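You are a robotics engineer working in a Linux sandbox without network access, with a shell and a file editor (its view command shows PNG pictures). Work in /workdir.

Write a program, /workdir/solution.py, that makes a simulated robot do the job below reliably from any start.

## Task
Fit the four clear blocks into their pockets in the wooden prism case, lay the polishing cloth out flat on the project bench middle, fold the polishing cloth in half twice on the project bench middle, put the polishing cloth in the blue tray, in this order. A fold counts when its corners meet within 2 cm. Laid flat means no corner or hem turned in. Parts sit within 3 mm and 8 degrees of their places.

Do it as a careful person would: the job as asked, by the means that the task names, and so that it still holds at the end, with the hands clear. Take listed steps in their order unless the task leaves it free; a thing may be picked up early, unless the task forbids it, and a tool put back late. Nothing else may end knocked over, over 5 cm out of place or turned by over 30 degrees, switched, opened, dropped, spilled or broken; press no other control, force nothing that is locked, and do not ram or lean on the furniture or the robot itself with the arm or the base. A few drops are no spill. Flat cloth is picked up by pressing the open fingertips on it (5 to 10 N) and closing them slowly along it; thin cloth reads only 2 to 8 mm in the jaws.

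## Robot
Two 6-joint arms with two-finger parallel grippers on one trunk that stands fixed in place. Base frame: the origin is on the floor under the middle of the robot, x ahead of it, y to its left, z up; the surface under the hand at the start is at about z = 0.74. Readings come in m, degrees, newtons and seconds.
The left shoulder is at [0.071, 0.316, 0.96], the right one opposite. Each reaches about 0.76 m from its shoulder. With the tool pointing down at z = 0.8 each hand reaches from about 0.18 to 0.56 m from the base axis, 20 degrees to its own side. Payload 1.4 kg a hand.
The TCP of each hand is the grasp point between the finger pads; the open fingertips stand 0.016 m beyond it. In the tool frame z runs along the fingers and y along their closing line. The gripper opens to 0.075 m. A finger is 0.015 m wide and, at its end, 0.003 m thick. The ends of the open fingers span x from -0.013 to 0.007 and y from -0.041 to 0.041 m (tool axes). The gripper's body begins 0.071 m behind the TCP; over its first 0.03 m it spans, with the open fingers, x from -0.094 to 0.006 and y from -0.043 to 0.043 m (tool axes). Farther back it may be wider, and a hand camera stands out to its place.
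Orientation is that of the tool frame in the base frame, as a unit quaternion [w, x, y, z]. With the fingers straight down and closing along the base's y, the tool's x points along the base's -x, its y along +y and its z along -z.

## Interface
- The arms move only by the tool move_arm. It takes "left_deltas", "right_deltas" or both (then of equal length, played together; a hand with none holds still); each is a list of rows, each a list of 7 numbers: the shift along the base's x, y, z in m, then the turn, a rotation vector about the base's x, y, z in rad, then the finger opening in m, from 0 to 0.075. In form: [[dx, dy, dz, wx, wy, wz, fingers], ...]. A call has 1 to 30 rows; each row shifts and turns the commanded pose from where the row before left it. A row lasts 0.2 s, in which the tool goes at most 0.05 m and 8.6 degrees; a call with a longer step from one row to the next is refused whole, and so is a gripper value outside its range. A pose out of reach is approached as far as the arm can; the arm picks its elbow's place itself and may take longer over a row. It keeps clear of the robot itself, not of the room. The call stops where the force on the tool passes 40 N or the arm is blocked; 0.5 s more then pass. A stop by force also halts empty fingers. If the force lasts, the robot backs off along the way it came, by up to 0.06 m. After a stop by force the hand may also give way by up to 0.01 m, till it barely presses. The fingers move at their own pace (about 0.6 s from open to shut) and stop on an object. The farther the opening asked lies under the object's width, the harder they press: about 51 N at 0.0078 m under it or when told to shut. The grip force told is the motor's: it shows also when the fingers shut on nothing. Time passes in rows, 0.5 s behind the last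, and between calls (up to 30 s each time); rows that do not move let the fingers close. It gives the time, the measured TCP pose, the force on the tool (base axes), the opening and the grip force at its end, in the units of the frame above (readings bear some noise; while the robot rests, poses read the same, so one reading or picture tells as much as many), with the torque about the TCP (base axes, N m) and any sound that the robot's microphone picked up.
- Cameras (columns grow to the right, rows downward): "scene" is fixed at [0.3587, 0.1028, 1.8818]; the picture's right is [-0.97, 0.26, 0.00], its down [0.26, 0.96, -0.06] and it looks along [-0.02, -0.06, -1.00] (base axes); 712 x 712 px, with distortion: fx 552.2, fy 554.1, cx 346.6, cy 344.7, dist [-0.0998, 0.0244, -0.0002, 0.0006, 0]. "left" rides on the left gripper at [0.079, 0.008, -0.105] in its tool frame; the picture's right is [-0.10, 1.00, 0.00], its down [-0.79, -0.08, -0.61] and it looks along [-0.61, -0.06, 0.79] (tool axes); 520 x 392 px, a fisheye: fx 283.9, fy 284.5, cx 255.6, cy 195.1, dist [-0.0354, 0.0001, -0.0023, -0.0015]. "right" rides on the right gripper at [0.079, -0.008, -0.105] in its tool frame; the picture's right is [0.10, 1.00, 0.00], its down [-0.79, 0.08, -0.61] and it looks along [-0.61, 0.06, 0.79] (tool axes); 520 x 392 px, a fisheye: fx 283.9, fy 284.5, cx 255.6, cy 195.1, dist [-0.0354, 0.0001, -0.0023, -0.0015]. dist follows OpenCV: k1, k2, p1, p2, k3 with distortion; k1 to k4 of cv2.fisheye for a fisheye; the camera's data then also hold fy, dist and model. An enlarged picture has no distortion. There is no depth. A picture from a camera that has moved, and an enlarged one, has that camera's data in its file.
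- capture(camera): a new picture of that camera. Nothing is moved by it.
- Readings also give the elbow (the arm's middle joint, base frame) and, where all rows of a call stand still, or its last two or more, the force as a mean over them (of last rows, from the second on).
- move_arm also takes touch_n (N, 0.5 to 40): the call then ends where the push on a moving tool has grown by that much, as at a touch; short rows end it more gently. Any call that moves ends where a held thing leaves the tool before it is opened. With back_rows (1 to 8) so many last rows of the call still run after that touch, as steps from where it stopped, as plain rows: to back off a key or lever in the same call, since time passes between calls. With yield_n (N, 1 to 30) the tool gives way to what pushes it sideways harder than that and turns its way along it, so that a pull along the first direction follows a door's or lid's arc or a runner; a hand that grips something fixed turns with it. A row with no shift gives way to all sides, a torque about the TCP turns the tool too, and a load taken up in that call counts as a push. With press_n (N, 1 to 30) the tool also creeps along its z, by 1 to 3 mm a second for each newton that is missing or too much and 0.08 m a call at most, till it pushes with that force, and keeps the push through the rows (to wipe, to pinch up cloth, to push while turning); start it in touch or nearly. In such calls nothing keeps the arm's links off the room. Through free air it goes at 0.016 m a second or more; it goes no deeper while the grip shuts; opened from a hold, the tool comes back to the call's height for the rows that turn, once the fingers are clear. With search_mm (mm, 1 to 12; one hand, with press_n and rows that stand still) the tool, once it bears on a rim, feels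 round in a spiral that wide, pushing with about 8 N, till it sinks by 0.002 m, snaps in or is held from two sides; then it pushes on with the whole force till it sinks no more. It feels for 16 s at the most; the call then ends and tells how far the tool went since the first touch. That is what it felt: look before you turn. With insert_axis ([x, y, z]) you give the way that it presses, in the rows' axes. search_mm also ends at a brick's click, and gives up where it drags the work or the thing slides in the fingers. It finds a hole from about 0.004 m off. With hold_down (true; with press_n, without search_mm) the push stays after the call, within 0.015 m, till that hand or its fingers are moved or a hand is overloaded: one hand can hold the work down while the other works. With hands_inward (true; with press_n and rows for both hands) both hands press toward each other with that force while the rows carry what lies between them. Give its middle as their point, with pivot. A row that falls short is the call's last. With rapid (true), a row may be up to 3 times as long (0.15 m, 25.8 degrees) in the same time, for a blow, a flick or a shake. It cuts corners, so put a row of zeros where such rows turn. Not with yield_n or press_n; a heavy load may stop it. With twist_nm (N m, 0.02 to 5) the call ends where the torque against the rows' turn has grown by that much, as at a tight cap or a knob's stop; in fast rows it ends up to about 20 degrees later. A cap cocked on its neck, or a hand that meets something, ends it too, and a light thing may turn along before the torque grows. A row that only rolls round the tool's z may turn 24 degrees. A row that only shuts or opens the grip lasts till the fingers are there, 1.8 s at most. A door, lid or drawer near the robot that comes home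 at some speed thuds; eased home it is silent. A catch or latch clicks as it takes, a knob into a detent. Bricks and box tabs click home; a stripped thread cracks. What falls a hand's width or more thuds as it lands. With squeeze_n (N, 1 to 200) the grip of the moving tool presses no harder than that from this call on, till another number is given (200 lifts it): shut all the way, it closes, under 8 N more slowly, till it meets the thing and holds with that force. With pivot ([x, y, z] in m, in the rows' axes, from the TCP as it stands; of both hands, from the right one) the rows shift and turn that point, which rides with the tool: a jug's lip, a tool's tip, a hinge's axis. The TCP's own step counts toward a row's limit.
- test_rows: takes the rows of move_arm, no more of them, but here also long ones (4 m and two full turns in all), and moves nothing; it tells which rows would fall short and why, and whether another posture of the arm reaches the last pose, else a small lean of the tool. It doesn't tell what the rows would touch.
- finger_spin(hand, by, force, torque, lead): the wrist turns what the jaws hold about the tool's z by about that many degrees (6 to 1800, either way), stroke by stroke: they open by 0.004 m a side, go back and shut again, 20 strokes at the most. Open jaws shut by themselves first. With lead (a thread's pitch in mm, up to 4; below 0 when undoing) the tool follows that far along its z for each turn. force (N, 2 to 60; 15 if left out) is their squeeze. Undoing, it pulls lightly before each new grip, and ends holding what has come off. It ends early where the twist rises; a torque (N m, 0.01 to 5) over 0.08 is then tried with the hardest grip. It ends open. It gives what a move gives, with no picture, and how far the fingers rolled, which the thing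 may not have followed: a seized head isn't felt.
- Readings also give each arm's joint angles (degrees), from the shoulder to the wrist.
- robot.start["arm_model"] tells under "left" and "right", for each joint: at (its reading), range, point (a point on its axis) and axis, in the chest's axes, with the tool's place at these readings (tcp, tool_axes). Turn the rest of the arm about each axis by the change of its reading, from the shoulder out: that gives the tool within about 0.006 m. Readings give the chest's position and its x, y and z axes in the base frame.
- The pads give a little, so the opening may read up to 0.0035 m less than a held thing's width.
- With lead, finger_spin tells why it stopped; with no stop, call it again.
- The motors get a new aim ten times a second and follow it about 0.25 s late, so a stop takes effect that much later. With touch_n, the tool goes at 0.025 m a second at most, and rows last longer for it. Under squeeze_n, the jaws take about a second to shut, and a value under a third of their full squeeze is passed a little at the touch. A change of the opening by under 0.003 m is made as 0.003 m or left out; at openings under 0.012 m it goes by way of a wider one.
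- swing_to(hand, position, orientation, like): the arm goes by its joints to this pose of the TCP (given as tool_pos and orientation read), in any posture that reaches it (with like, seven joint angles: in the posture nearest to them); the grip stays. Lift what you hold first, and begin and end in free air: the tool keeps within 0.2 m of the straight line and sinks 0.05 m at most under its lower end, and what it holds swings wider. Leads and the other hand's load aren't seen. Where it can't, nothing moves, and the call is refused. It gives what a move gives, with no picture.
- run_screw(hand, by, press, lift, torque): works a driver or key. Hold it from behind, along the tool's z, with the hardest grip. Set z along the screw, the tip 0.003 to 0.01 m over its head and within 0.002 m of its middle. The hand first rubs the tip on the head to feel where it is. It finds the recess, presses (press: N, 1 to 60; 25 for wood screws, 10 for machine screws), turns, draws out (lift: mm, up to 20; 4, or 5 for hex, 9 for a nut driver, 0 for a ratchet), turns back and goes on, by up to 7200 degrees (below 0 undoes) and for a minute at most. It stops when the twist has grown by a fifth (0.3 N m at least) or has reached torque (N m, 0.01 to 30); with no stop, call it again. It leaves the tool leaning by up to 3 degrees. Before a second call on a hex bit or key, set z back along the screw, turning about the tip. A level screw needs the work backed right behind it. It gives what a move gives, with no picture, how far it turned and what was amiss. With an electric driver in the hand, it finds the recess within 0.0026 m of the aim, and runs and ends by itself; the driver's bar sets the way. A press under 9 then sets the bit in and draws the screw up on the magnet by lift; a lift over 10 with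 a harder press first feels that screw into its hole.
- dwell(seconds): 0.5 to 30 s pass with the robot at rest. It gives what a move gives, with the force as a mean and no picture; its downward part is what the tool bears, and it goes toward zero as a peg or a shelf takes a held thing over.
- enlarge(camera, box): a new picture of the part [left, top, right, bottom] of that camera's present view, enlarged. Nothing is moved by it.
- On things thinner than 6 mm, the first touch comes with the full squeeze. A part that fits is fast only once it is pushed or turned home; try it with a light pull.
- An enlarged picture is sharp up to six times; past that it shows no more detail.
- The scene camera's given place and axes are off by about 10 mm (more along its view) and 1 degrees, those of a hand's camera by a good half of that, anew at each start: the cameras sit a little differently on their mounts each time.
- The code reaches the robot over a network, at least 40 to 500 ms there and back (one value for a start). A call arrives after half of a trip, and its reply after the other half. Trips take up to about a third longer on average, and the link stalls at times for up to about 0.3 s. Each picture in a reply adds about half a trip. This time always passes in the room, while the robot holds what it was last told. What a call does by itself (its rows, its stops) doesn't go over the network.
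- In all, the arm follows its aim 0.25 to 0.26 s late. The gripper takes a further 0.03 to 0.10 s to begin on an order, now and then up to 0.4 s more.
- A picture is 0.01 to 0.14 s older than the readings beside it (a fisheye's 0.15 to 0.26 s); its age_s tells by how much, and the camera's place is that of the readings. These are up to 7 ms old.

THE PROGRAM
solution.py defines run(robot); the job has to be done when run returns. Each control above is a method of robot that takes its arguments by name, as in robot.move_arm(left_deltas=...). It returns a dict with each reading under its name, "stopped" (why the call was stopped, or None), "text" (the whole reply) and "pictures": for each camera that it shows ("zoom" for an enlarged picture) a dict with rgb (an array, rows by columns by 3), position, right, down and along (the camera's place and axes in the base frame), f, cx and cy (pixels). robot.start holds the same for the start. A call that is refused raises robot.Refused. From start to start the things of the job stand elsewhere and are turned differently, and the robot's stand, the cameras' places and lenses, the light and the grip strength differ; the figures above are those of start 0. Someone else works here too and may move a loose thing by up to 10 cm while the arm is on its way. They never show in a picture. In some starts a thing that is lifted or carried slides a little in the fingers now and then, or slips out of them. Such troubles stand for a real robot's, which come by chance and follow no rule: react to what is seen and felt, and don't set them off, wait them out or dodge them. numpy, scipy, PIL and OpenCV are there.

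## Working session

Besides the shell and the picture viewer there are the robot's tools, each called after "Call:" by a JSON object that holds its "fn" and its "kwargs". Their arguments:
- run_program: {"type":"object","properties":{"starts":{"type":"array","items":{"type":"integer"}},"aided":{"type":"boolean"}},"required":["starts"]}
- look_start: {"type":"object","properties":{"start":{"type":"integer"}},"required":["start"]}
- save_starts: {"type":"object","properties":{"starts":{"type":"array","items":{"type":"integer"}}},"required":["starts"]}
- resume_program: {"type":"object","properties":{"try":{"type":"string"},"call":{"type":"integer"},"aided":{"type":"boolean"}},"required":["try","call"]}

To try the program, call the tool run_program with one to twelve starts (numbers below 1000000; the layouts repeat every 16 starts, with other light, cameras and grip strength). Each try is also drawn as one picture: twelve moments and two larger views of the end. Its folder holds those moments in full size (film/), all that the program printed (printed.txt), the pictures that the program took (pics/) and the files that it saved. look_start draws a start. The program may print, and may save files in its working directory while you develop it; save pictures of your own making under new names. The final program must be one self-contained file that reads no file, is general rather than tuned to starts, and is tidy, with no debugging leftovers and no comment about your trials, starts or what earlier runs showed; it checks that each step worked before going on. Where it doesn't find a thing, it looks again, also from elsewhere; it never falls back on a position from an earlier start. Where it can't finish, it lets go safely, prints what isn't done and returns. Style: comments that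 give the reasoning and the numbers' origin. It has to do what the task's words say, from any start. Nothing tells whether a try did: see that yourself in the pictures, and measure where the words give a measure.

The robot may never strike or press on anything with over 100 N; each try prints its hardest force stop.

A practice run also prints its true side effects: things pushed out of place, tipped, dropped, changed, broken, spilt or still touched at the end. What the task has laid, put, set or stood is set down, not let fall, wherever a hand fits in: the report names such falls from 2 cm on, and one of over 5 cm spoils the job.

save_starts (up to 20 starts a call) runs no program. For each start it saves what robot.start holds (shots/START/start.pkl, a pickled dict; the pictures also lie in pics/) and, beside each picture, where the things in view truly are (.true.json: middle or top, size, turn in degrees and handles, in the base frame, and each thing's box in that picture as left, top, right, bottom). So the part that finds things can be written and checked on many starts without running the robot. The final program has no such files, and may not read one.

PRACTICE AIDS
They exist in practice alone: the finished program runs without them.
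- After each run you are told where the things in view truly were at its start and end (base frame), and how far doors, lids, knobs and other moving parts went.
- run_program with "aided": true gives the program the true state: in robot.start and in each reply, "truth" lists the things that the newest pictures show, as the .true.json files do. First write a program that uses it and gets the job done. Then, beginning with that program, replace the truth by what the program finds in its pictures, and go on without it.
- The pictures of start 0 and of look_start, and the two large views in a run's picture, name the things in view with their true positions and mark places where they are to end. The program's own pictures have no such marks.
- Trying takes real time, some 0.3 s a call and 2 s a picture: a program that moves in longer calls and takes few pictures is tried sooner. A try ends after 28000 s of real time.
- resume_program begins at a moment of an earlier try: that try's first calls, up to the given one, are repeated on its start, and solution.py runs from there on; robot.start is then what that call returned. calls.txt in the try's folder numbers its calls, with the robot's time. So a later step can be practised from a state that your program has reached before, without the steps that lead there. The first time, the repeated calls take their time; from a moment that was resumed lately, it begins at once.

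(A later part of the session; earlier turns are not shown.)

```bash
cd /workdir && cat src/g_plan.py src/h_setup.py src/e41.py src/dev.py
```

```text
# ---------------------------------------------------------------------------
# Planning how to take a block and where to put it
# ---------------------------------------------------------------------------

PAD = vec(0.0004, 0, 0.009)     # the middle of the pad's last 14 mm (tool axes)
EVEN_LEAN = 18 * DEG            # at this lean the wedge of a finger stands symmetric
CARRY_HEIGHT = 0.046            # over the blocks on the board, and low enough for a slip to do no harm
# A seated block stands 11 mm deep in the foam; the fingertips keep 2.5 mm over that.
TIP_LEVEL = -BLOCK_HEIGHT / 2 + 0.0135

# For each block: the heading of a closing line, a point on it midway between the jaws, the width
# there, and a cost for how poorly it holds. The half-round's corners come last.
JAW_LINES = {
    "triangle": [(a, along(a) * 0.0075, 0.045, 0.0) for a in vec(90, 210, 330) * DEG],
    "half-round": [(90 * DEG, EY * 0.002, 0.028, 0.0), (0.0, EY * -0.0105, 0.056, 4.0)],
    "oblong": [(90 * DEG, np.zeros(3), 0.028, 0.0), (0.0, np.zeros(3), 0.056, 0.3)],
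    "round": [(a, np.zeros(3), 0.0373, 0.0) for a in np.arange(11.25, 180, 22.5) * DEG],
}

Grasp = namedtuple("Grasp", "tool width cost seats")    # tool: in the block's frame; seats: leaves its foot free
Move = namedtuple("Move", "cost grasp opening goal seats")


@functools.cache
def grasps_for(name):
    """All ways to hold a block. The jaws may turn to any angle about their closing line."""
    # Each line: its direction, middle, width and cost, and a direction in which the fingertips are to
    # end at a given level.
    lines = [(along(angle), middle, width, cost, EZ, TIP_LEVEL) for angle, middle, width, cost in JAW_LINES[name]]
    # To turn over a block that lies on its side: by its ends at half height, or by its two bases.
    if name == "half-round":
        lines.append((EX, np.zeros(3), 0.056, 2.0, EY, -0.0108))
    else:
        lines += [(axis, middle, width, cost + 0.5, None, None) for axis, middle, width, cost, _, _ in lines]
    lines.append((EZ, np.zeros(3), BLOCK_HEIGHT, 3.0, None, None))
    grasps = []
    for axis, middle, width, cost, up, level in lines:
        for y, angle in itertools.product((axis, -axis), np.arange(0, 360, 6) * DEG):
            z = turn(y * angle) @ (EX if axis is EZ else -EZ)
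            R = np.array([np.cross(y, z), y, z]).T
            tool = pose(R, middle - R @ PAD)
            if up is not None:
                tool = shifted(tool, up * (level - (apply(tool, FINGER[:4]) @ up).min()))
            if up is None or z @ up < -0.65:
                grasps.append(Grasp(tool, width, cost, up is EZ))
    return grasps


def way_out(T):
    """Upward, as nearly as that keeps the jaws in the planes of what they straddle."""
    return unit(EZ - T[:3, 1] * T[2, 1])


def lowest_of(name, T):
    return apply(T, BLOCKS[name].corners)[:, 2].min()


def pose_cost(room, hand, T, opening, ignore):
    """How awkward it is to come down to the tool pose T with this opening; infinite if it can't be."""
    if T[2, 2] > -0.45:
        return math.inf
    above = shifted(T, way_out(T) * 0.04)
    slack = min(spare(hand.joints(T)), spare(hand.joints(above)))
    if slack < 2 * DEG:
        return math.inf
    fingers = finger_points(opening)
    tips = room.clearance(apply(T, fingers), ignore)
    if tips < 0.0003:
        return math.inf
    tips = min(tips + 0.004, room.clearance(apply(between(T, above, 0.3), fingers), ignore))
    body = room.body_clearance(hand, T)
    if tips < 0.001 or body < 0.005 or self_clearance(hand.joints(T)) < 0:
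        return math.inf
    lean = math.atan2(-T[2, 0], -T[2, 2])
    return (((lean - EVEN_LEAN / 2) / (25 * DEG)) ** 2 + max(0, 1 - slack / (15 * DEG)) * 1.5
            + max(0, 1 - body / 0.025) * 2 + max(0, 1 - tips / 0.004) + (T[2, 1] / 0.5) ** 2)


class Planner:
    """Chooses moves for one block, given where everything is now."""

    def __init__(self, room, hand, name):
        self.room, self.hand, self.name, self.known = room, hand, name, {}

    def cost(self, T, opening):
        key = (np.round(T[:3] * 2000).astype(int).tobytes(), round(opening, 4))
            self.known[key] = pose_cost(self.room, self.hand, T, opening, (self.name,))

    def picks(self, block, grasps):
        """(cost, grasp, opening) for the grasps that can take the block where it lies; the jaws
        come down 8 mm wide of it on each side, or 4 mm where it is tight."""
        found = []
        for grasp in grasps:
            for extra, surcharge in ((0.016, 0.0), (0.008, 1.0)):
                cost = self.cost(block @ grasp.tool, grasp.width + extra)
                if cost < math.inf:
                    found.append((cost + grasp.cost + surcharge, grasp, grasp.width + extra))
                    break
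        return sorted(found, key=lambda pick: pick[0])

    def seatings(self, grasp, pocket):
        """(cost, the block's pose) for each way round in which this grasp can seat it."""
        count = SYMMETRY[self.name]
        goals = [pocket @ pose(turn(EZ * 2 * math.pi * i / count)) for i in range(count)]
        costs = [(self.cost(goal @ grasp.tool, grasp.width + 0.006), goal) for goal in goals]
        return [(cost, goal) for cost, goal in costs if cost < math.inf]

    def roll_cost(self, A, B):
        return abs(self.hand.joints(A)[5] - self.hand.joints(B)[5]) / (180 * DEG)

    def direct_moves(self, block, pocket):
        grasps = [grasp for grasp in grasps_for(self.name) if grasp.seats]
        return sorted((Move(cost + seating + self.roll_cost(block @ grasp.tool, goal @ grasp.tool), grasp, opening, goal, True)
                       for cost, grasp, opening in self.picks(block, grasps)
                       for seating, goal in self.seatings(grasp, pocket)), key=lambda move: move.cost)

    def free_spots(self, near):
        """Level places for a block, well clear of all else and in easy reach, on the board or the bench."""
        room, spots = self.room, []
        for x, y in itertools.product(np.arange(room.front + 0.06, room.front + 0.42, 0.02), np.arange(0.15, room.left - 0.1, 0.02)):
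            on_board = room.within("board", vec(x, y, 0)) > 0.03
            spot = vec(x, y, BENCH_Z + BOARD_HEIGHT * on_board)
            ring = at_height(np.r_[arc(0.035, 0, 315, 7), [[0, 0]]], 0.005) + spot
            space = room.clearance(ring, (self.name, "board") if on_board else (self.name,), bench=False)
            if space > 0.012:
                reach = np.linalg.norm(spot[:2] - self.hand.shoulder[:2])
                spots.append((((reach - 0.38) / 0.1) ** 2 + np.linalg.norm(spot - near) * 3 + (0.03 - space) * 60, spot))
        chosen = []
        for cost, spot in sorted(spots, key=lambda item: item[0]):
            if len(chosen) < 5 and all(np.linalg.norm(spot - other) > 0.06 for _, other in chosen):
                chosen.append((cost, spot))
        return chosen

    def seating_grasps(self, pocket):
        """(cost, grasp) for the grasps that can seat the block, the best first."""
        return sorted(((min(cost for cost, _ in found) + grasp.cost, grasp) for grasp in grasps_for(self.name)
                       if grasp.seats for found in [self.seatings(grasp, pocket)] if found), key=lambda item: item[0])

    def detours(self, block, pocket, picks):
        """Moves that lay the block flat somewhere from where another grasp can seat it. A block that
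        is turned over may be let go on its edge up to 30 degrees short: it then settles by itself."""
        seating = self.seating_grasps(pocket)[:12]
        tilts = [np.eye(3)]
        if block[2, 2] < 0.7:
            down = block[:3, :3].T @ -EZ
            tilts += [turn(unit(np.cross(down, -EZ)) * angle) for angle in vec(10, 20, 30) * DEG]
        moves = []
        for (spot_cost, spot), yaw in itertools.product(self.free_spots(block[:3, 3]), np.arange(0, 360, 30) * DEG):
            flat = level_pose(spot[0], spot[1], spot[2] + BLOCK_HEIGHT / 2, yaw)
            onward = min((cost + self.cost(flat @ grasp.tool, grasp.width + 0.016) for cost, grasp in seating), default=math.inf)
            for tilt, flip in itertools.product(tilts if onward < math.inf else [], (0, 1) if len(tilts) > 1 else (0,)):
                turned = turn(EY * math.pi * flip)
                goal = pose(flat[:3, :3] @ (turned @ tilt.T if flip else tilt), flat[:3, 3])
                goal = raised(goal, spot[2] - lowest_of(self.name, goal))
                for cost, grasp, opening in picks:
                    cost += self.cost(goal @ grasp.tool, grasp.width + 0.008) + (1 - tilt[2, 2]) * 12
                    if cost < math.inf:
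                        cost += self.roll_cost(block @ grasp.tool, goal @ grasp.tool)
                        moves.append(Move(cost + onward + spot_cost + 1, grasp, opening, goal, False))
        return sorted(moves, key=lambda move: move.cost)

    def moves(self, block, pocket):
        """The moves that bring the block nearer to its pocket, the best first."""
        moves = self.direct_moves(block, pocket)
        if not moves or moves[0].cost > 4.5:
            picks = self.picks(block, grasps_for(self.name))
            moves += self.detours(block, pocket, picks[:40] if block[2, 2] < 0.7 else picks[:8])
        return sorted(moves, key=lambda move: move.cost)


# ---------------------------------------------------------------------------
# Getting to know the place
# ---------------------------------------------------------------------------

CASE = CaseShape()
CLOTH_RED = 0.21      # the cloth's redness is 0.43 over the bench's, the sheen on its folds' 0.25, the board's 0.13
THING_NAMES = {CASE: "case", TRAY: "tray", BOARD: "board"}


def blobs_in(mask, least, step):
    """The mask's separate parts of at least this area (m2), the largest first."""
    labels, count = ndimage.label(mask)
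    areas = np.bincount(labels.ravel())[1:] * step ** 2
    return [labels == i + 1 for i in np.argsort(-areas) if areas[i] >= least]


def hull_of(points):
    """The anticlockwise convex outline of level points, without its finest corners."""
    hull = cv2.convexHull(np.asarray(points[:, :2], np.float32))
    return cv2.approxPolyDP(hull, 0.002, True)[:, 0].astype(float)


class Place:
    """The robot at its bench: travel through free air, and what the scene camera tells."""

    def __init__(self, rig):
        self.rig = rig
        front, left = find_bench_corner(rig.scene)
        self.room = Room(front, left - 0.04)        # before calibration the wall may be 4 cm nearer

    def travel(self, hand, T, grip=None):
        """Takes a hand to T through free air; says whether it got there."""
        way = free_way(self.room, hand, hand.aim, T)
        return self.rig.play({hand: way}, None if grip is None else {hand: grip}) is None

    def park(self, board_in_view=False):
        """Takes both hands to their resting poses, the right one first if the left is to turn inward."""
        goals = {hand: resting_pose(hand, board_in_view and hand is self.rig.left) for hand in self.rig.hands[::-1]}
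        for attempt in range(3):
            ways = {hand: free_way(self.room, hand, hand.aim, T) for hand, T in goals.items()
                    if np.linalg.norm(gap(hand.aim, T)[:3]) > 0.03}
            if attempt or board_in_view:
                for hand, way in ways.items():
                    self.rig.play({hand: way})
            elif ways:
                self.rig.play(ways)

    def bench_map(self, view, z=BENCH_Z + 0.02):
        """The bench within the arms' reach, as a map, with its log colours less the bare bench's."""
        room = self.room
        plan = Plan(view, (room.front - 0.04, room.left - 1.2), (room.front + 0.66, room.left), 0.002, z)
        logs = np.log(cv2.GaussianBlur(plan.rgb, (0, 0), 1) + 8)
        plan.bare = np.median(logs[plan.seen & (plan.xy[..., 0] > room.front + 0.03)], 0)
        plan.logs = logs - plan.bare
        return plan

    def find(self, shape, view=None):
        """The case, tray or board by the scene camera: its pose and an enlarged view, or None."""
        view, room = view or self.rig.look(), self.room
        yaws = np.arange(0, {CASE: 360, TRAY: 90, BOARD: 180}[shape], 6) * DEG
        roughs = search_for(view, shape, (room.front - 0.08, room.left - 1.25), (room.front + 0.66, room.left + 0.04), yaws)
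        T = max((fit_shape(shape, rough, [view], (0.01, 0.006, 0.004), LEVEL) for rough in roughs[:3]), key=lambda fit: fit[1])[0]
        zoom = self.rig.look(None, ball(T[:3, 3], shape.radius + 0.025))
        T, share = sight(zoom, shape, T, 0.02)
        log('find', THING_NAMES[shape], T[:3, 3], yaw_of(T) / DEG, share)
        return (T, zoom) if share > 0.4 else None

    def enter(self, shape, T):
        """Notes where the case, tray or board stands."""
        T = level_pose(*T[:2, 3], BENCH_Z, yaw_of(T))
        self.room.things[THING_NAMES[shape]] = (CASE.box if shape is CASE else shape, T)
        return T

    def pose_of(self, shape):
        return self.room.things[THING_NAMES[shape]][1]

    def study(self, shape, visits):
        """Sightings of a thing for the calibration; `visits` lists (hand, how many views, from how far).
        They are taken again if the thing was moved meanwhile."""
        found = self.find(shape) or self.find(shape)
        for _ in range(3):
            if not found:
                break
            T, view = found
            sightings = [(None, view, shape, inverse(view.T) @ T)]
            T = self.enter(shape, T)
            for hand, count, distances in visits:
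                poses = viewpoints_round(self.room, hand, T[:3, 3], distances)
                for outlook in spread_out(hand, poses, count) if poses else []:
                    self.travel(hand, outlook)
                    view = self.rig.look(hand)
                    seen, share = sight(view, shape, T, 0.06)
                    if share > 0.6:
                        sightings.append((hand, view, shape, inverse(view.T) @ seen))
                self.park()
            found = self.find(shape)
            if found and np.linalg.norm((found[0] - T)[:2, 3]) < 0.003:
                return sightings
        raise Trouble(f"the {THING_NAMES[shape]} can't be made out")

    def get_ready(self):
        rig, sightings = self.rig, []
        self.park()
        for shape, visits in ((TRAY, [(rig.right, 6, (0.3, 0.38)), (rig.left, 3, (0.32, 0.42))]),
                              (CASE, [(rig.left, 7, (0.24, 0.3))])):
            sightings += self.study(shape, visits)
            things = {shape: self.pose_of(shape) for _, _, shape, _ in sightings}
            errors = calibrate(rig, things, sightings)
            log('calibrated', len(sightings), (errors * 1e3).round(1))
            for thing, T in things.items():
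                self.enter(thing, T)
            self.room.front, self.room.left = find_bench_corner(rig.look())

    def survey(self):
        """With the arms out of the way, notes all that stands on the bench. Gives the bench's map."""
        self.park(board_in_view=True)
        view, things = self.rig.look(), self.room.things
        for shape, name in THING_NAMES.items():
            if name in things and fit_shape(shape, things[name][1], [view], (0.003,), LEVEL * 1e-4)[1] > 0.55:
                continue        # it is where it was
            found = self.find(shape, view)
            if found:
                self.enter(shape, found[0])
        plan = self.bench_map(view)
        red, green, blue = plan.logs.transpose(2, 0, 1)
        plan.taken = plan.covered(apply(self.pose_of(TRAY), at_height(widened(TRAY.outline, 0.006), 0)))
        case = plan.covered(apply(self.pose_of(CASE), at_height(widened(CASE.box.outline, 0.006), 0)))
        x, y = (plan.xy - (self.room.front, self.room.left)).transpose(2, 0, 1)
        grey = ndimage.binary_closing(red < -0.22, iterations=3)
        # The cloth is far redder than the bench, and the shirt beside the wall far bluer.
        # The grey tub stands in the far right corner, and goes on where the shelves hide it.
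        for name, mask, height, onward in (("cloth", red - green > CLOTH_RED, 0.075, 0), ("shirt", blue - red > 0.55, 0.09, 0),
                                           ("tub", grey & (abs(x - 0.41) < 0.08) & (abs(y + 0.97) < 0.17), 0.13, 0.15)):
            things.pop(name, None)
            for blob in blobs_in(ndimage.binary_opening(mask & ~plan.taken & ~case, iterations=2), 0.001, plan.step)[:1]:
                outline = hull_of(np.r_[plan.xy[blob], plan.xy[blob] + (onward, 0)])
                things[name] = Prism(outline - outline.mean(0), 0, height), level_pose(*outline.mean(0), BENCH_Z, 0)
                plan.taken |= ndimage.binary_dilation(plan.covered(outline), iterations=5)
        return plan
def run(robot):
    robot=Rec(robot); rig=Rig(robot); place=Place(rig)
    key=tuple(np.round(robot.start['pictures']['scene']['position'],3).tolist()); s=KEYS.get(key,0)
    try:
        place.get_ready(); log('ready',robot.n,robot.last.get('t'),_tm.time()-robot.t0)
        robot.note('cal',hands=[(h.base,h.offsets,h.mount) for h in rig.hands],scene=rig.scene.T,front=place.room.front,left=place.room.left,things={n:T for n,(p,T) in place.room.things.items()})
        try:
            BlockJob(place).work()
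        except Trouble as e: log('BLOCKS FAILED',e)
        log('blocks done',robot.n,robot.last.get('t'),_tm.time()-robot.t0)
        job=ClothJob(place); job.slant=(0,0.004)[s%2]; log('slant',job.slant)
        job.make_room()
        lie=job.fold_twice(job.centre(job.lay_out()))
        if lie:
            lie=job.feed_top(job.feed_top(lie,0.012),0.018)
            job.put_away(lie)
        job.tray_back(); place.park()
    except Exception:
        import traceback; log(traceback.format_exc())
    log('end',robot.n,_tm.time()-robot.t0)

# ---- development only
import pickle as _pk, time as _tm
class Rec:
    """wraps the robot; logs all replies"""
    def __init__(s, robot):
        s.r=robot; s.start=robot.start; s.Refused=robot.Refused; s.n=0; s.f=open('log.pkl','wb'); s.truth={}
        s.keep('start',{},robot.start); s.t0=_tm.time()
    def keep(s,name,kw,r):
        for t in r.get('truth',[]): s.truth[t['name']]=t
        d={k:v for k,v in r.items() if k!='pictures'}
        d['pictures']={c:{a:b for a,b in p.items() if a!='rgb'} for c,p in r.get('pictures',{}).items()}
        _pk.dump((s.n,name,kw,d),s.f); s.f.flush()
    def note(s,_n,**kw):
        _pk.dump((s.n,'note:'+_n,kw,{}),s.f); s.f.flush()
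    def __getattr__(s,name):
        f=getattr(s.r,name)
        def g(**kw):
            r=f(**kw); s.n+=1; s.last=r; s.keep(name,kw,r); return r
        return g
np.set_printoptions(precision=4,suppress=True,linewidth=170)
_LOG=[None]
def log(*a):
    if _LOG[0] is None: _LOG[0]=open('log.txt','w')
    print(*a,file=_LOG[0]); _LOG[0].flush()
S6=vec(1e3,1e3,1e3,57.3,57.3,57.3)
def szoom(rig,c,half):
    u=rig.scene.project(vec(*c)); k=half*rig.scene.f[0]/np.linalg.norm(rig.scene.T[:3,3]-vec(*c))
    return rig.robot.enlarge(camera='scene',box=[int(v) for v in np.clip(np.r_[u-k,u+k],0,711)])
def quick(robot):
    """Rig and Place with a stored calibration (or a new one); also after a resume. -> robot,rig,place,start number"""
    resumed='scene' not in robot.start.get('pictures',{}) or robot.start.get('t',0)>0
    class Shim:
        def __getattr__(s,n): return getattr(robot,n)
    shim=Shim()
    if resumed:
        st=dict(robot.dwell(seconds=0.5)); st['pictures']={c:robot.capture(camera=c)['pictures'][c] for c in ('scene','left','right')}; shim.start=st
    rb=Rec(shim); rig=Rig(rb)
    if resumed:
        for h in rig.hands:
            h.grip=0.0 if h.opening<0.008 else h.opening
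            x,y,z,w=Rotation.from_matrix(h.reading[:3,:3]).as_quat(); h.command,h.aim,h.lead=h.reading,h.at,np.zeros(6)
            rig.note(rb.swing_to(hand=h.side,position=h.command[:3,3].tolist(),orientation=[float(v) for v in (w,x,y,z)]))
    place=Place(rig); key=tuple(np.round(rb.start['pictures']['scene']['position'],3).tolist())
    if key in CALS:
        s,hands,scene,corner=CALS[key]
        for h,c in zip(rig.hands,hands):
            q=h.joints(h.aim); h.base,h.offsets,h.mount=[np.array(a) for a in c]; h.aim=h.pose_at(q)
        rig.scene.T=np.array(scene)
        place.room.front,place.room.left=corner or find_bench_corner(rig.look())
    else:
        s=KEYS.get(key); place.get_ready()
    rb.note('cal',hands=[(h.base,h.offsets,h.mount) for h in rig.hands],scene=rig.scene.T,front=place.room.front,left=place.room.left)
    return rb,rig,place,s
def truth_log(rig,tag,lie=None):
    t=rig.robot.truth.get('polishing cloth')
    extra=''
    if lie is not None:
        q,flaw=lie.quadrangle(); extra=f'share {lie.share:.2f} quad {(side_lengths(q)*1e3).round()} flaw {flaw*1e3:.0f}'
    if t:
        C=np.array(t['own_corners']); D=cdist(C,C)*1e3
        extra+=f" open {t['lies_open']} top {t['top_z']} mid {C.mean(0)[:2].round(3)} d01,23,12,03,02,13 {np.array([D[0,1],D[2,3],D[1,2],D[0,3],D[0,2],D[1,3]]).round()}"
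        if tag in('hang','fold1','turned','fold2','tray','shoved','fed'): extra+=f' C {((C-C.mean(0))*1e3).round().astype(int).tolist()}'
    log(rig.robot.n,'==',tag,extra,[h.opening for h in rig.hands] if tag=='hang' else '')
def fold_log(rig,tag,poses):
    rig.robot.capture(camera='right'); C=np.array(rig.robot.truth['polishing cloth']['own_corners']); D=cdist(C,C)*1e3
    P=[fingertip(T) for T in poses.values()]; a=heading(P[1]-P[0]); R=np.array([along(a-math.pi/2),along(a),EZ]); o=(P[0]+P[1])/2*vec(1,1,0)+EZ*BENCH_Z
    rig.robot.note('fold',tag=tag,P=P,C=C)
    log('   ',rig.robot.n,tag,[h.opening for h in poses],((C-o)@R.T*1e3).round().astype(int).tolist(),np.array([D[0,1],D[2,3],D[1,2],D[0,3],D[0,2],D[1,3]]).round())
```

```bash
cd /workdir && ls runs | tail -20; sed -n 1,75p runs/060_start0/log.txt | cut -c1-220
```

```text
049_start0
050_start0
051_start0
052_start0
053_start0
054_start0
055_start0
056_start0
057_start0
058_start0
059_start0
060_start0
060_start11
060_start13
060_start4
060_start6
060_start9
061_start0
062_start0
063_start0
find tray [ 0.4613 -0.2413  0.7313] 84.08360934577406 0.9538461538461539
   crept 0.7
   crept 0.7
   crept 0.8
   crept 1.1
   crept 1.1
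   crept 1.1
   crept 0.9
   crept 0.9
   crept 0.9
   crept 0.4
   crept 1.0
   crept 0.9
   crept 0.8
   crept 0.8
   crept 0.7
   crept 0.8
   crept 1.1
   crept 1.2
   crept 0.8
   crept 0.7
   crept 0.6
   crept 0.6
   crept 0.6
   crept 0.6
find tray [ 0.4613 -0.2413  0.7313] -5.915294466226762 0.9538461538461539
calibrated 10 [0.1 0.4 1.  0.6 0.4 1.1 0.2 0.2 0.3 0.2]
find case [0.6172 0.3788 0.7462] 172.14086291804693 0.9594594594594594
   crept 1.1
   crept 1.1
   crept 1.0
   crept 0.9
   crept 0.9
   crept 1.1
   crept 1.0
   crept 1.0
   crept 0.8
   crept 0.6
   crept 0.6
   crept 0.8
   crept 0.8
   crept 0.9
   crept 2.0
   crept 2.0
   crept 2.1
find case [0.6172 0.3788 0.7463] 172.14759306207839 0.9621621621621622
calibrated 18 [0.7 0.4 0.9 0.6 0.4 1.1 0.3 0.8 0.5 0.7 1.  0.8 0.1 0.4 0.2 0.3 0.5 0.3]
ready 116 None 229.8460876941681
find board [0.3798 0.4411 0.7473] 89.74323038337428 0.9404761904761905
stock ['triangle', 'half-round', 'oblong', 'round'] [array([0.3493, 0.4017, 0.76  ]), array([0.2782, 0.5224, 0.76  ]), array([0.4499, 0.3733, 0.76  ]), array([0.471 , 0.4801, 0.76  ])]
   crept 0.7
   crept 0.7
   crept 0.7
   crept 0.7
   crept 0.7
   crept 0.7
 spot [0.3493 0.4017 0.76  ] {'triangle': 0.83, 'half-round': 0.25, 'oblong': 0.22, 'round': 0.23}
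   crept 0.6
   crept 0.6
   crept 0.5
   crept 1.1
   crept 1.1
   crept 1.1
 spot [0.2782 0.5224 0.76  ] {'triangle': 0.41, 'half-round': 0.63, 'oblong': 0.43, 'round': 0.31}
   crept 0.7
   crept 0.8
   crept 0.7
   crept 1.1
   crept 1.2
   crept 1.0
 spot [0.4499 0.3733 0.76  ] {'triangle': 0.28, 'half-round': 0.4, 'oblong': 0.83, 'round': 0.38}
   crept 1.0
   crept 1.1
   crept 1.1
   crept 0.7
```

```bash
cd /workdir && cat src/b_motion.py src/e_room.py
```

```text
# ---------------------------------------------------------------------------
# Moving the arms
# ---------------------------------------------------------------------------

class Trouble(Exception):
    """A step that cannot be finished."""


# Where the camera sits on the left tool, from the robot's description.
CAMERA_AXES = np.array([[-0.0975, 0.9952, 0.0], [-0.7869, -0.0771, -0.6122], [-0.6093, -0.0597, 0.7907]])
CAMERA_MOUNT = pose(Rotation.from_matrix(CAMERA_AXES.T).as_matrix(), (0.0793, 0.0077, -0.1046))
# Measured on this kind of arm, joint by joint: friction leaves the motor this far short of its
# command, and the gears' play leaves the link this far short of the motor.
STICKING = vec(0.22, 0.8, 0.48, 0.35, 0.34, 0.35) * DEG
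GEAR_PLAY = vec(0.145, 0.055, 0.0, 0.0, 0.07, 0.03) * DEG
LAG = STICKING + GEAR_PLAY
STIFFNESS = vec(80, 80, 80, 10, 10, 10)     # N m for each rad that a joint is held off its command


class Hand:
    """One arm. `at` is where its tool truly is, `aim` where it was last sent. Each joint's command
    runs ahead of the aim by `lead`, in the way that the joint moves, to make up for its lag."""

    def __init__(self, side, reply):
        self.side = side
        self.sign = 1 if side == "left" else -1
        self.shoulder = JOINT_POINTS[0] * vec(1, self.sign, 1)
        self.mount = CAMERA_MOUNT if side == "left" else MIRROR @ CAMERA_MOUNT @ np.diag([-1.0, 1, 1, 1])
        self.drawn_mount = self.mount
        self.lens = View(reply["pictures"][side])
        self.base = np.eye(4)       # how the arm as a whole is out of place, and each joint's zero
        self.offsets = np.zeros(6)
        self.gear_side = np.zeros(6)
        self.lead = np.zeros(6)
        self.motors = None
        self.grip = OPEN
        self.read(reply)
        self.command = self.aim = self.reading

    def read(self, reply):
        w, x, y, z = reply[self.side + "_orientation"]
        self.reading = pose(Rotation.from_quat([x, y, z, w]).as_matrix(), reply[self.side + "_tool_pos"])
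        self.opening = reply[self.side + "_opening"]
        self.force = np.array(reply.get(self.side + "_mean force", reply[self.side + "_force"]), float)
        motors = joints_for(self.side, self.reading)
        if self.motors is not None:
            self.gear_side = np.clip(self.gear_side + (motors - self.motors) / (0.13 * DEG), -1, 1)
        self.motors = motors

    @property
    def links(self):
        """The joint angles, but for the offsets that calibration finds."""
        return self.motors - GEAR_PLAY * self.gear_side

    @property
    def at(self):
        return self.pose_at(self.links)

    def pose_at(self, q):
        return self.base @ forward(self.side, q + self.offsets)

    def joints(self, T):
        return joints_for(self.side, inverse(self.base) @ T) - self.offsets

    def own_view(self, picture):
        """A picture just taken by this hand's camera, with the fingers and their rail masked."""
        view = View(picture)
        view.T, view.links = self.at @ self.mount, self.links
        view.blind = np.zeros(view.rgb.shape[:2], np.uint8)
        rail = np.array([[x, y, -0.056] for x in (0.006, -0.03) for y in np.linspace(-0.065, 0.065, 7)])
        for part in fingers_at(self.opening) + [np.r_[rail, rail - 0.05 * EZ]]:
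            padded = (part[:, None] + 0.0012 * np.r_[np.eye(3), -np.eye(3)]).reshape(-1, 3)
            pixels = np.clip(view.project(apply(self.at, padded)), -2e4, 2e4)
            cv2.fillConvexPoly(view.blind, cv2.convexHull(np.round(pixels).astype(np.int32)), 1)
        view.blind[ndimage.binary_dilation(view.rgb.max(2) == 0, iterations=3)] = 1      # the lens's black corners
        return view

    def reaches(self, *poses, margin=2 * DEG):
        return all(spare(q) >= margin and self_clearance(q) > 0 for q in map(self.joints, poses))

    def bulk(self, T):
        """The hand and forearm at T, as the middles and radii of balls that cover them."""
        frames = link_frames(self.joints(T))
        elbow, wrist, palm = (apply(frames[i], JOINT_POINTS[i + 1]) * vec(1, self.sign, 1) for i in (1, 2, 3))
        return (np.r_[apply(T, HAND_OUTLINE), np.linspace(elbow, wrist, 6), [palm]],
                np.r_[np.full(len(HAND_OUTLINE), 0.008), np.full(7, 0.05)])

    def pressing(self, T, newtons):
        """The aim at which fingertips that rest on the bench at T press straight down, without sliding."""
        q = self.joints(T)
        heights = vec(*(apply(self.pose_at(q + 1e-4 * e), TIP * EZ)[2] for e in [*np.eye(6), 0]))
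        return self.pose_at(q - newtons * (heights[:6] - heights[6]) / 1e-4 / STIFFNESS)

    def next_command(self, T):
        """Takes T as the new aim. A joint's lead changes sides within about 0.15 degrees of travel."""
        q = self.joints(T)
        travel = q - self.joints(self.aim)
        limit = np.maximum(LAG, np.abs(self.lead) - np.abs(travel) / 4)
        self.lead = np.clip(self.lead + travel * LAG / (0.075 * DEG), -limit, limit)
        self.aim = T
        return forward(self.side, np.clip(q + self.lead, JOINT_LOW, JOINT_HIGH))


def space_between(first, second):
    return (cdist(first[0], second[0]) - first[1][:, None] - second[1]).min()


def between(A, B, share):
    return nudged(A, gap(A, B) * share)


def rows_needed(A, B, speed):
    """Rows last 0.2 s and may hold 0.05 m and 8.6 degrees; some of that is left for the lead."""
    step = gap(A, B)
    return max(1, math.ceil(max(np.linalg.norm(step[:3]) / min(0.2 * speed, 0.04),
                                np.linalg.norm(step[3:]) / (7 * DEG)) - 1e-6))


def line(A, B, speed=0.2, rows=None):
    rows = rows or rows_needed(A, B, speed)
    return [between(A, B, (i + 1) / rows) for i in range(rows)]


def sweep(hand, A, B, speed=0.2):
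    """A way from A to B that turns the wrist as the joints allow. The TCP swings round the shoulder;
    where that leaves the reach it follows the joints' own arc, but never goes lower."""
    qa, qb = hand.joints(A), hand.joints(B)
    shoulder = hand.shoulder * vec(1, 1, 0)
    a, b = (vec(np.linalg.norm(p[:2]), heading(p), p[2]) for p in (A[:3, 3] - shoulder, B[:3, 3] - shoulder))
    rows = rows_needed(A, B, speed)
    while True:
        shares = np.arange(1, rows + 1)[:, None] / rows
        arc = [hand.pose_at(q) for q in qa + (qb - qa) * shares]
        way = [pose(T[:3, :3], shoulder + along(azimuth) * radius + EZ * z)
               for T, (radius, azimuth, z) in zip(arc, a + (b - a) * shares)]
        if min(spare(hand.joints(T)) for T in way) < min(DEG, spare(qa), spare(qb)) - 1e-6:
            way = [raised(T, max(0, S[2, 3] - T[2, 3])) for T, S in zip(arc, way)]
        if all(rows_needed(P, Q, speed) == 1 for P, Q in zip([A] + way, way)) or rows > 150:
            return way
        rows += 1 + rows // 8


def eased(start, way):
    """The way with its last row drawn out over three, so that the arm does not swing past."""
    before = way[-2] if len(way) > 1 else start
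    return way[:-1] + [between(before, way[-1], share) for share in (0.62, 0.9, 1.0)]


class Rig:
    """The robot, moved and seen in true base coordinates as far as they are known."""

    def __init__(self, robot):
        self.robot = robot
        self.left, self.right = Hand("left", robot.start), Hand("right", robot.start)
        self.hands = (self.left, self.right)
        self.scene = View(robot.start["pictures"]["scene"])

    def note(self, reply):
        for hand in self.hands:
            hand.read(reply)
        return reply

    def play(self, ways, grips=None, **options):
        """Moves hands through lists of true poses, one a row. `grips` gives a hand one opening,
        or one for each row. Returns why the move was stopped, or None."""
        count = max(len(way) for way in ways.values())
        grips = {hand: np.clip(np.broadcast_to((grips or {}).get(hand, hand.grip), count), 0, OPEN) for hand in ways}
        done = 0
        while done < count:
            deltas, passed = {hand.side + "_deltas": [] for hand in ways}, {hand: [] for hand in ways}
            for i in range(done, done + math.ceil((count - done) / math.ceil((count - done) / 30))):
                for hand, way in ways.items():
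                    step = gap(hand.command, hand.next_command(way[min(i, len(way) - 1)]))
                    step /= max(1, np.linalg.norm(step[:3]) / 0.0495, np.linalg.norm(step[3:]) / (8.5 * DEG))
                    hand.command, hand.grip = nudged(hand.command, step), float(grips[hand][i])
                    deltas[hand.side + "_deltas"].append([float(v) for v in step] + [hand.grip])
                    passed[hand].append((hand.command, hand.aim, hand.lead, hand.grip))
                done = i + 1
            reply = self.note(self.robot.move_arm(**deltas, **options))
            short = re.search(r"(left|right) hand out of reach.*?row (\d+)", reply["text"])
            if reply["stopped"] or short:
                for hand in ways:
                    if short:       # the row that fell short was the call's last
                        hand.command, hand.aim, hand.lead, hand.grip = passed[hand][int(short[2]) - 1]
                    if not short or short[1] == hand.side:
                        hand.command, hand.aim, hand.lead = hand.reading, hand.at, np.zeros(6)
                return reply["stopped"] or "out of reach"
        return None

    def move(self, hand, *poses, speed=0.2, grip=None, **options):
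        """Straight moves through the poses."""
        way = []
        for T in poses:
            way += line(way[-1] if way else hand.aim, T, speed)
        return self.play({hand: eased(hand.aim, way)}, None if grip is None else {hand: grip}, **options)

    def home_in(self, hand, *poses, speed=0.06):
        """Moves through poses that lie along one way. While the joints keep their directions they keep
        their errors too, so what is missed at each pose is allowed for at the next. Gives that miss."""
        miss = np.zeros(3)
        for T in poses:
            if self.move(hand, shifted(T, -miss), speed=speed):
                break
            miss = np.clip(gap(hand.aim, hand.at)[:3], -0.004, 0.004)
        return miss

    def set_grip(self, hand, opening, rows=1, **options):
        return self.play({hand: [hand.aim] * rows}, {hand: np.linspace(hand.grip, opening, rows + 1)[1:]}, **options)

    def look(self, hand=None, points=None):
        """A new picture by a hand's camera, or by the scene camera; enlarged round any points given."""
        if hand is None:
            view = View(self.picture("scene", self.scene, self.scene.T, points))
            view.T = self.scene.T
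            return view
        # A soft arm swings on after a move, and a picture is older than its readings. So the arm rests first.
        self.note(self.robot.dwell(seconds=1.0))
        return hand.own_view(self.picture(hand.side, hand.lens, hand.at @ hand.mount, points))

    def picture(self, camera, lens, place, points):
        if points is None:
            return self.robot.capture(camera=camera)["pictures"][camera]
        pixels = lens.pixels_of(apply(inverse(place), points))
        low, high = pixels.min(0), pixels.max(0)
        half = np.clip((high - low).max() / 2, lens.size[0] / 14, lens.size[1] / 2 - 1)     # sharp up to six times
        middle = np.clip((low + high) / 2, half, lens.size - 1 - half)
        box = [int(round(v)) for v in np.r_[middle - half, middle + half]]
        return self.robot.enlarge(camera=camera, box=box)["pictures"]["zoom"]


# ---------------------------------------------------------------------------
# Keeping clear of the room
# ---------------------------------------------------------------------------

class Room:
    """The bench, the wall at its left end, and what stands on the bench, as prisms by name."""

    def __init__(self, front, left):
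        self.front, self.left = front, left
        self.things = {}

    def clearance(self, points, ignore=(), bench=True):
        """How far the nearest of the points stays from all that (3 cm counts as far)."""
        shelf = np.maximum(self.front + 0.48 - points[:, 0], BENCH_Z + 0.51 - points[:, 2]).min()
        least = min(0.03, shelf, self.left - 0.01 - points[:, 1].max(), points[:, 2].min() - BENCH_Z if bench else 1)
        low, high = points.min(0) - 0.03, points.max(0) + 0.03
        for name, (prism, T) in self.things.items():
            if name not in ignore and np.all(np.abs(T[:2, 3] - (low + high)[:2] / 2) < (high - low)[:2] / 2 + prism.radius):
                least = min(least, prism.distance(apply(inverse(T), points)).min())
        return least

    def within(self, name, point):
        """How far a point lies inside a thing's outline, seen from above (below 0: outside)."""
        if name not in self.things:
            return -1.0
        prism, T = self.things[name]
        return -outside_by(prism.outline, apply(inverse(T), point))

    def body_clearance(self, hand, T):
        """The same for the hand's body and camera, and for the wrist, which is 9 cm thick."""
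        frames = link_frames(hand.joints(T))
        wrist = np.array([apply(frames[2], JOINT_POINTS[3]), apply(frames[3], JOINT_POINTS[4])]) * vec(1, hand.sign, 1)
        return self.clearance(np.r_[apply(T, HAND_BODY), wrist + 0.045 * EY, wrist - 0.045 * EZ])

    def in_free_air(self, T):
        """Whether the whole hand is a hand's width over the bench, and off the wall."""
        points = apply(T, np.concatenate([HAND_BODY] + fingers_at(OPEN)))
        return points[:, 2].min() > BENCH_Z + 0.095 and points[:, 1].max() < self.left - 0.04


def resting_pose(hand, inward=False):
    """Close to the trunk, where the arm hides nothing in the bench's middle and is out of the other's
    way. Turned inward, the left arm uncovers the board too."""
    side = -hand.sign if inward else hand.sign
    return pose(tool_axes(side * (75 if side < 0 else 55) * DEG), (0.13, hand.shoulder[1] + side * 0.21, 0.98))


def drawn_in(hand, T):
    """T brought up to the height of free travel and, if far out, nearer to the shoulder."""
    out = (T[:3, 3] - hand.shoulder) * vec(1, 1, 0)
    return pose(tool_axes(heading(out), 10 * DEG), hand.shoulder + unit(out) * np.clip(np.linalg.norm(out), 0.28, 0.4) - 0.03 * EZ)


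def free_way(room, hand, A, B):
    """A way through free air from A to B: direct if that is clear, else by way of high poses near the shoulder."""
    def margins(poses):
        points = np.concatenate([apply(T, HAND_BODY) for T in poses])
        return vec(min(points[:, 2].min() - BENCH_Z - 0.105, 0), min(room.left - 0.037 - points[:, 1].max(), 0),
                   min(room.clearance(apply(T, HAND_OUTLINE), room.things.keys() - {"tub"}, bench=False) for T in poses))

    for stops in ([B], [drawn_in(hand, A), B], [drawn_in(hand, B), B], [pose(tool_axes(-20 * DEG), hand.shoulder + vec(0.28, -0.08, 0)), B]):
        way = []
        for T in stops:
            way += sweep(hand, way[-1] if way else A, T)
        if np.all(margins(way) > margins([A, B]) - vec(0.01, 0.003, 0.005)):
            break
    return eased(A, way)


def viewpoints_round(room, hand, target, distances):
    """Tool poses in free air from which the hand's camera sees the target."""
    poses = []
    for facing in heading(target - hand.shoulder) + np.arange(-100, 101, 25) * DEG:
        for lean in vec(-35, -15, 5, 25) * DEG:
            for roll in vec(-15, 0, 15) * DEG:
                for distance in distances:
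                    T = viewpoint(hand, target, distance, tool_axes(facing, lean) @ turn(EX * roll))
                    if room.in_free_air(T) and hand.reaches(T, margin=5 * DEG):
                        poses.append(T)
    return poses
```

```bash
cd /workdir && grep -v crept runs/060_start0/log.txt | sed -n 14,110p | cut -c1-200
```

```text
hardest 1.3543823362338498
options [('triangle', 2.1, True), ('half-round', 8.1, False), ('oblong', 2.9, True), ('round', 0.8, True)]
184 hover round 0.72 [-0.8889  0.0264 -0.089  -0.0769  0.3386  2.1904]
186 down [-1.6317 -0.2253 -2.9889 -0.0096  0.6754 -0.1164]
187 gripped 0.0363 0.0373
194 in hand 0.82 [ 2.0296  0.0357 -1.3237  1.3789 -2.3227  2.1298]
200 case 0.88 [ 1.3365  0.6554 -0.8267 -0.0677 -0.0628 -0.2206]
202 low [-0.7533 -0.3357 -2.3265 -0.1521  0.5503  0.1891]
203 in [-1.608  -0.8036  1.2037  0.0095 -0.2048  0.1686] [-2.1 -0.3  0.3] [-0.9695 -0.2451  0.    ]
hardest 1.555766403810329
options [('triangle', 2.3, True), ('half-round', 8.1, False), ('oblong', 3.1, True)]
209 hover triangle 0.88 [ 3.4994  1.4103 -0.1301  0.3209  0.1558 -0.0897]
211 down [-0.3886 -1.6755  1.5778  0.0025  0.2939  0.3919]
212 gripped 0.0437 0.045
219 in hand 0.93 [ 0.0752  0.0036 -0.1629 -0.0887  0.7968  0.2637]
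225 case 0.81 [ 2.8672 -0.8965  0.8088 -0.0663 -0.1894  0.7976]
227 low [-7.1567 -0.3816  4.6921 -0.047  -0.0016  0.3564]
228 in [ 5.2913  0.4148  8.2841 -0.6066 -1.0458 -0.1389] [-4.8 -0.7  3.2] [-0.7932  0.609   0.    ]
229 rocked [10.1127  2.6037  1.2964  0.117  -2.7253  0.1643] [ 2.2 -0.4  1.9]
hardest 1.8038261212679245
options [('half-round', 8.1, False), ('oblong', 3.3, True)]
239 hover oblong 0.92 [ 2.7722  1.5904 -0.2179 -0.5759  0.6973  0.1621]
241 down [-1.7064 -0.285  -2.907  -0.2071  0.8427  0.2408]
242 gripped 0.0272 0.028
249 in hand 0.66 [ 0.0063  0.302  -0.8412  0.6139  4.1369  1.0845]
255 case 0.8 [15.3734  2.0161  0.3396 -0.0255 -0.2122 -0.0631]
257 low [-5.7929 -1.9327 -6.3512 -0.2107  1.2528  0.0601]
258 in [ 2.9612  0.5183  7.2659  0.1823 -0.3385  0.1118] [ 0.7 -0.7  3.1] [-0.7942 -0.6077  0.    ]
259 rocked [10.5065  2.642   8.6323  0.7385 -2.4261  0.1417] [4.8 0.2 0.5]
266 in hand 0.72 [ 0.0764  0.2544 -0.2566  0.3067 -0.2852  0.7981]
272 case 0.8 [ 6.6594  0.8865  0.9509  0.0093 -0.1758 -0.7643]
find case [0.4201 0.3801 0.7509] -179.29675892811167 0.9212328767123288
find board [0.4565 0.0895 0.7152] 108.23445328209404 0.10714285714285714
stock ['half-round', 'oblong'] [array([0.4295, 0.4124, 0.76  ])]
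 spot [0.4295 0.4124 0.76  ] {'half-round': 0.33, 'oblong': 0.51}
hardest 0.014400000000000033
options []
find case [0.4201 0.3801 0.7509] -179.29011481419613 0.9178082191780822
find board [0.4558 0.09   0.7356] 108.54571181025352 0.10119047619047619
stock ['half-round', 'oblong'] [array([0.4296, 0.4124, 0.76  ])]
 spot [0.4296 0.4124 0.76  ] {'half-round': 0.34, 'oblong': 0.51}
hardest 0.014400000000000026
options []
find case [0.4201 0.3801 0.7509] -179.28998372656727 0.9246575342465754
find board [0.4532 0.0875 0.6951] 113.19224841112565 0.047619047619047616
stock ['half-round', 'oblong'] [array([0.4295, 0.4123, 0.76  ])]
 spot [0.4295 0.4123 0.76  ] {'half-round': 0.4, 'oblong': 0.48}
hardest 0.014400000000000026
options []
find case [0.4201 0.3801 0.7509] -179.2850085256858 0.928082191780822
find board [0.457  0.0899 0.7174] 108.70355183718837 0.09523809523809523
stock ['half-round', 'oblong'] [array([0.4294, 0.4123, 0.76  ])]
 spot [0.4294 0.4123 0.76  ] {'half-round': 0.36, 'oblong': 0.46}
hardest 0.014400000000000026
options []
find case [0.4201 0.3801 0.7509] -179.29853835849536 0.9178082191780822
find board [0.4601 0.089  0.6924] 110.35994992101278 0.05952380952380952
stock ['half-round', 'oblong'] [array([0.4295, 0.4123, 0.76  ])]
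 spot [0.4295 0.4123 0.76  ] {'half-round': 0.29, 'oblong': 0.51}
hardest 0.014400000000000026
options []
find case [0.4202 0.3801 0.7509] -179.29998407409448 0.910958904109589
find board [0.4559 0.09   0.7226] 108.29281842035937 0.13690476190476192
stock ['half-round', 'oblong'] [array([0.4295, 0.4124, 0.76  ])]
 spot [0.4295 0.4124 0.76  ] {'half-round': 0.38, 'oblong': 0.47}
hardest 0.014400000000000026
options []
find case [0.4201 0.3801 0.7509] -179.28648704020543 0.9246575342465754
find board [0.4584 0.0862 0.6258] 113.03258090948822 0.03571428571428571
stock ['half-round', 'oblong'] [array([0.4294, 0.4122, 0.76  ])]
 spot [0.4294 0.4122 0.76  ] {'half-round': 0.38, 'oblong': 0.46}
hardest 0.014400000000000026
options []
find case [0.4201 0.3801 0.7509] -179.29778525993225 0.9212328767123288
find board [0.4549 0.0901 0.7437] 108.4797217051876 0.10119047619047619
stock ['half-round', 'oblong'] [array([0.4295, 0.4123, 0.76  ])]
 spot [0.4295 0.4123 0.76  ] {'half-round': 0.42, 'oblong': 0.39}
hardest 0.014400000000000026
options []
find case [0.4201 0.3801 0.7509] -179.29239722920175 0.9178082191780822
find board [0.4594 0.0892 0.6934] 110.49004675693241 0.07738095238095238
stock ['half-round', 'oblong'] [array([0.4296, 0.4124, 0.76  ])]
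 spot [0.4296 0.4124 0.76  ] {'half-round': 0.38, 'oblong': 0.48}
hardest 0.014400000000000026
options []
find case [0.4201 0.3801 0.7509] -179.2900918237624 0.9178082191780822
find board [0.4577 0.0898 0.7155] 109.15642476051602 0.1130952380952381
stock ['half-round', 'oblong'] [array([0.4295, 0.4124, 0.76  ])]
 spot [0.4295 0.4124 0.76  ] {'half-round': 0.48, 'oblong': 0.37}
hardest 0.014400000000000298
options [('half-round', 9.6, False)]
457 hover half-round 0.52 [-4.9203  0.1694  0.0108 -0.0164 -0.0049  0.4587]
459 down [ 0.6316  0.5858  2.4133 -0.0838  0.1968  0.5106]
460 gripped 0.0572 0.056
find case [0.4181 0.3801 0.7509] -178.80394446550554 0.9212328767123288
find board [0.4566 0.0906 0.7269] 108.89558864433192 0.10119047619047619
stock ['half-round', 'oblong'] [array([0.4271, 0.4103, 0.76  ])]
```

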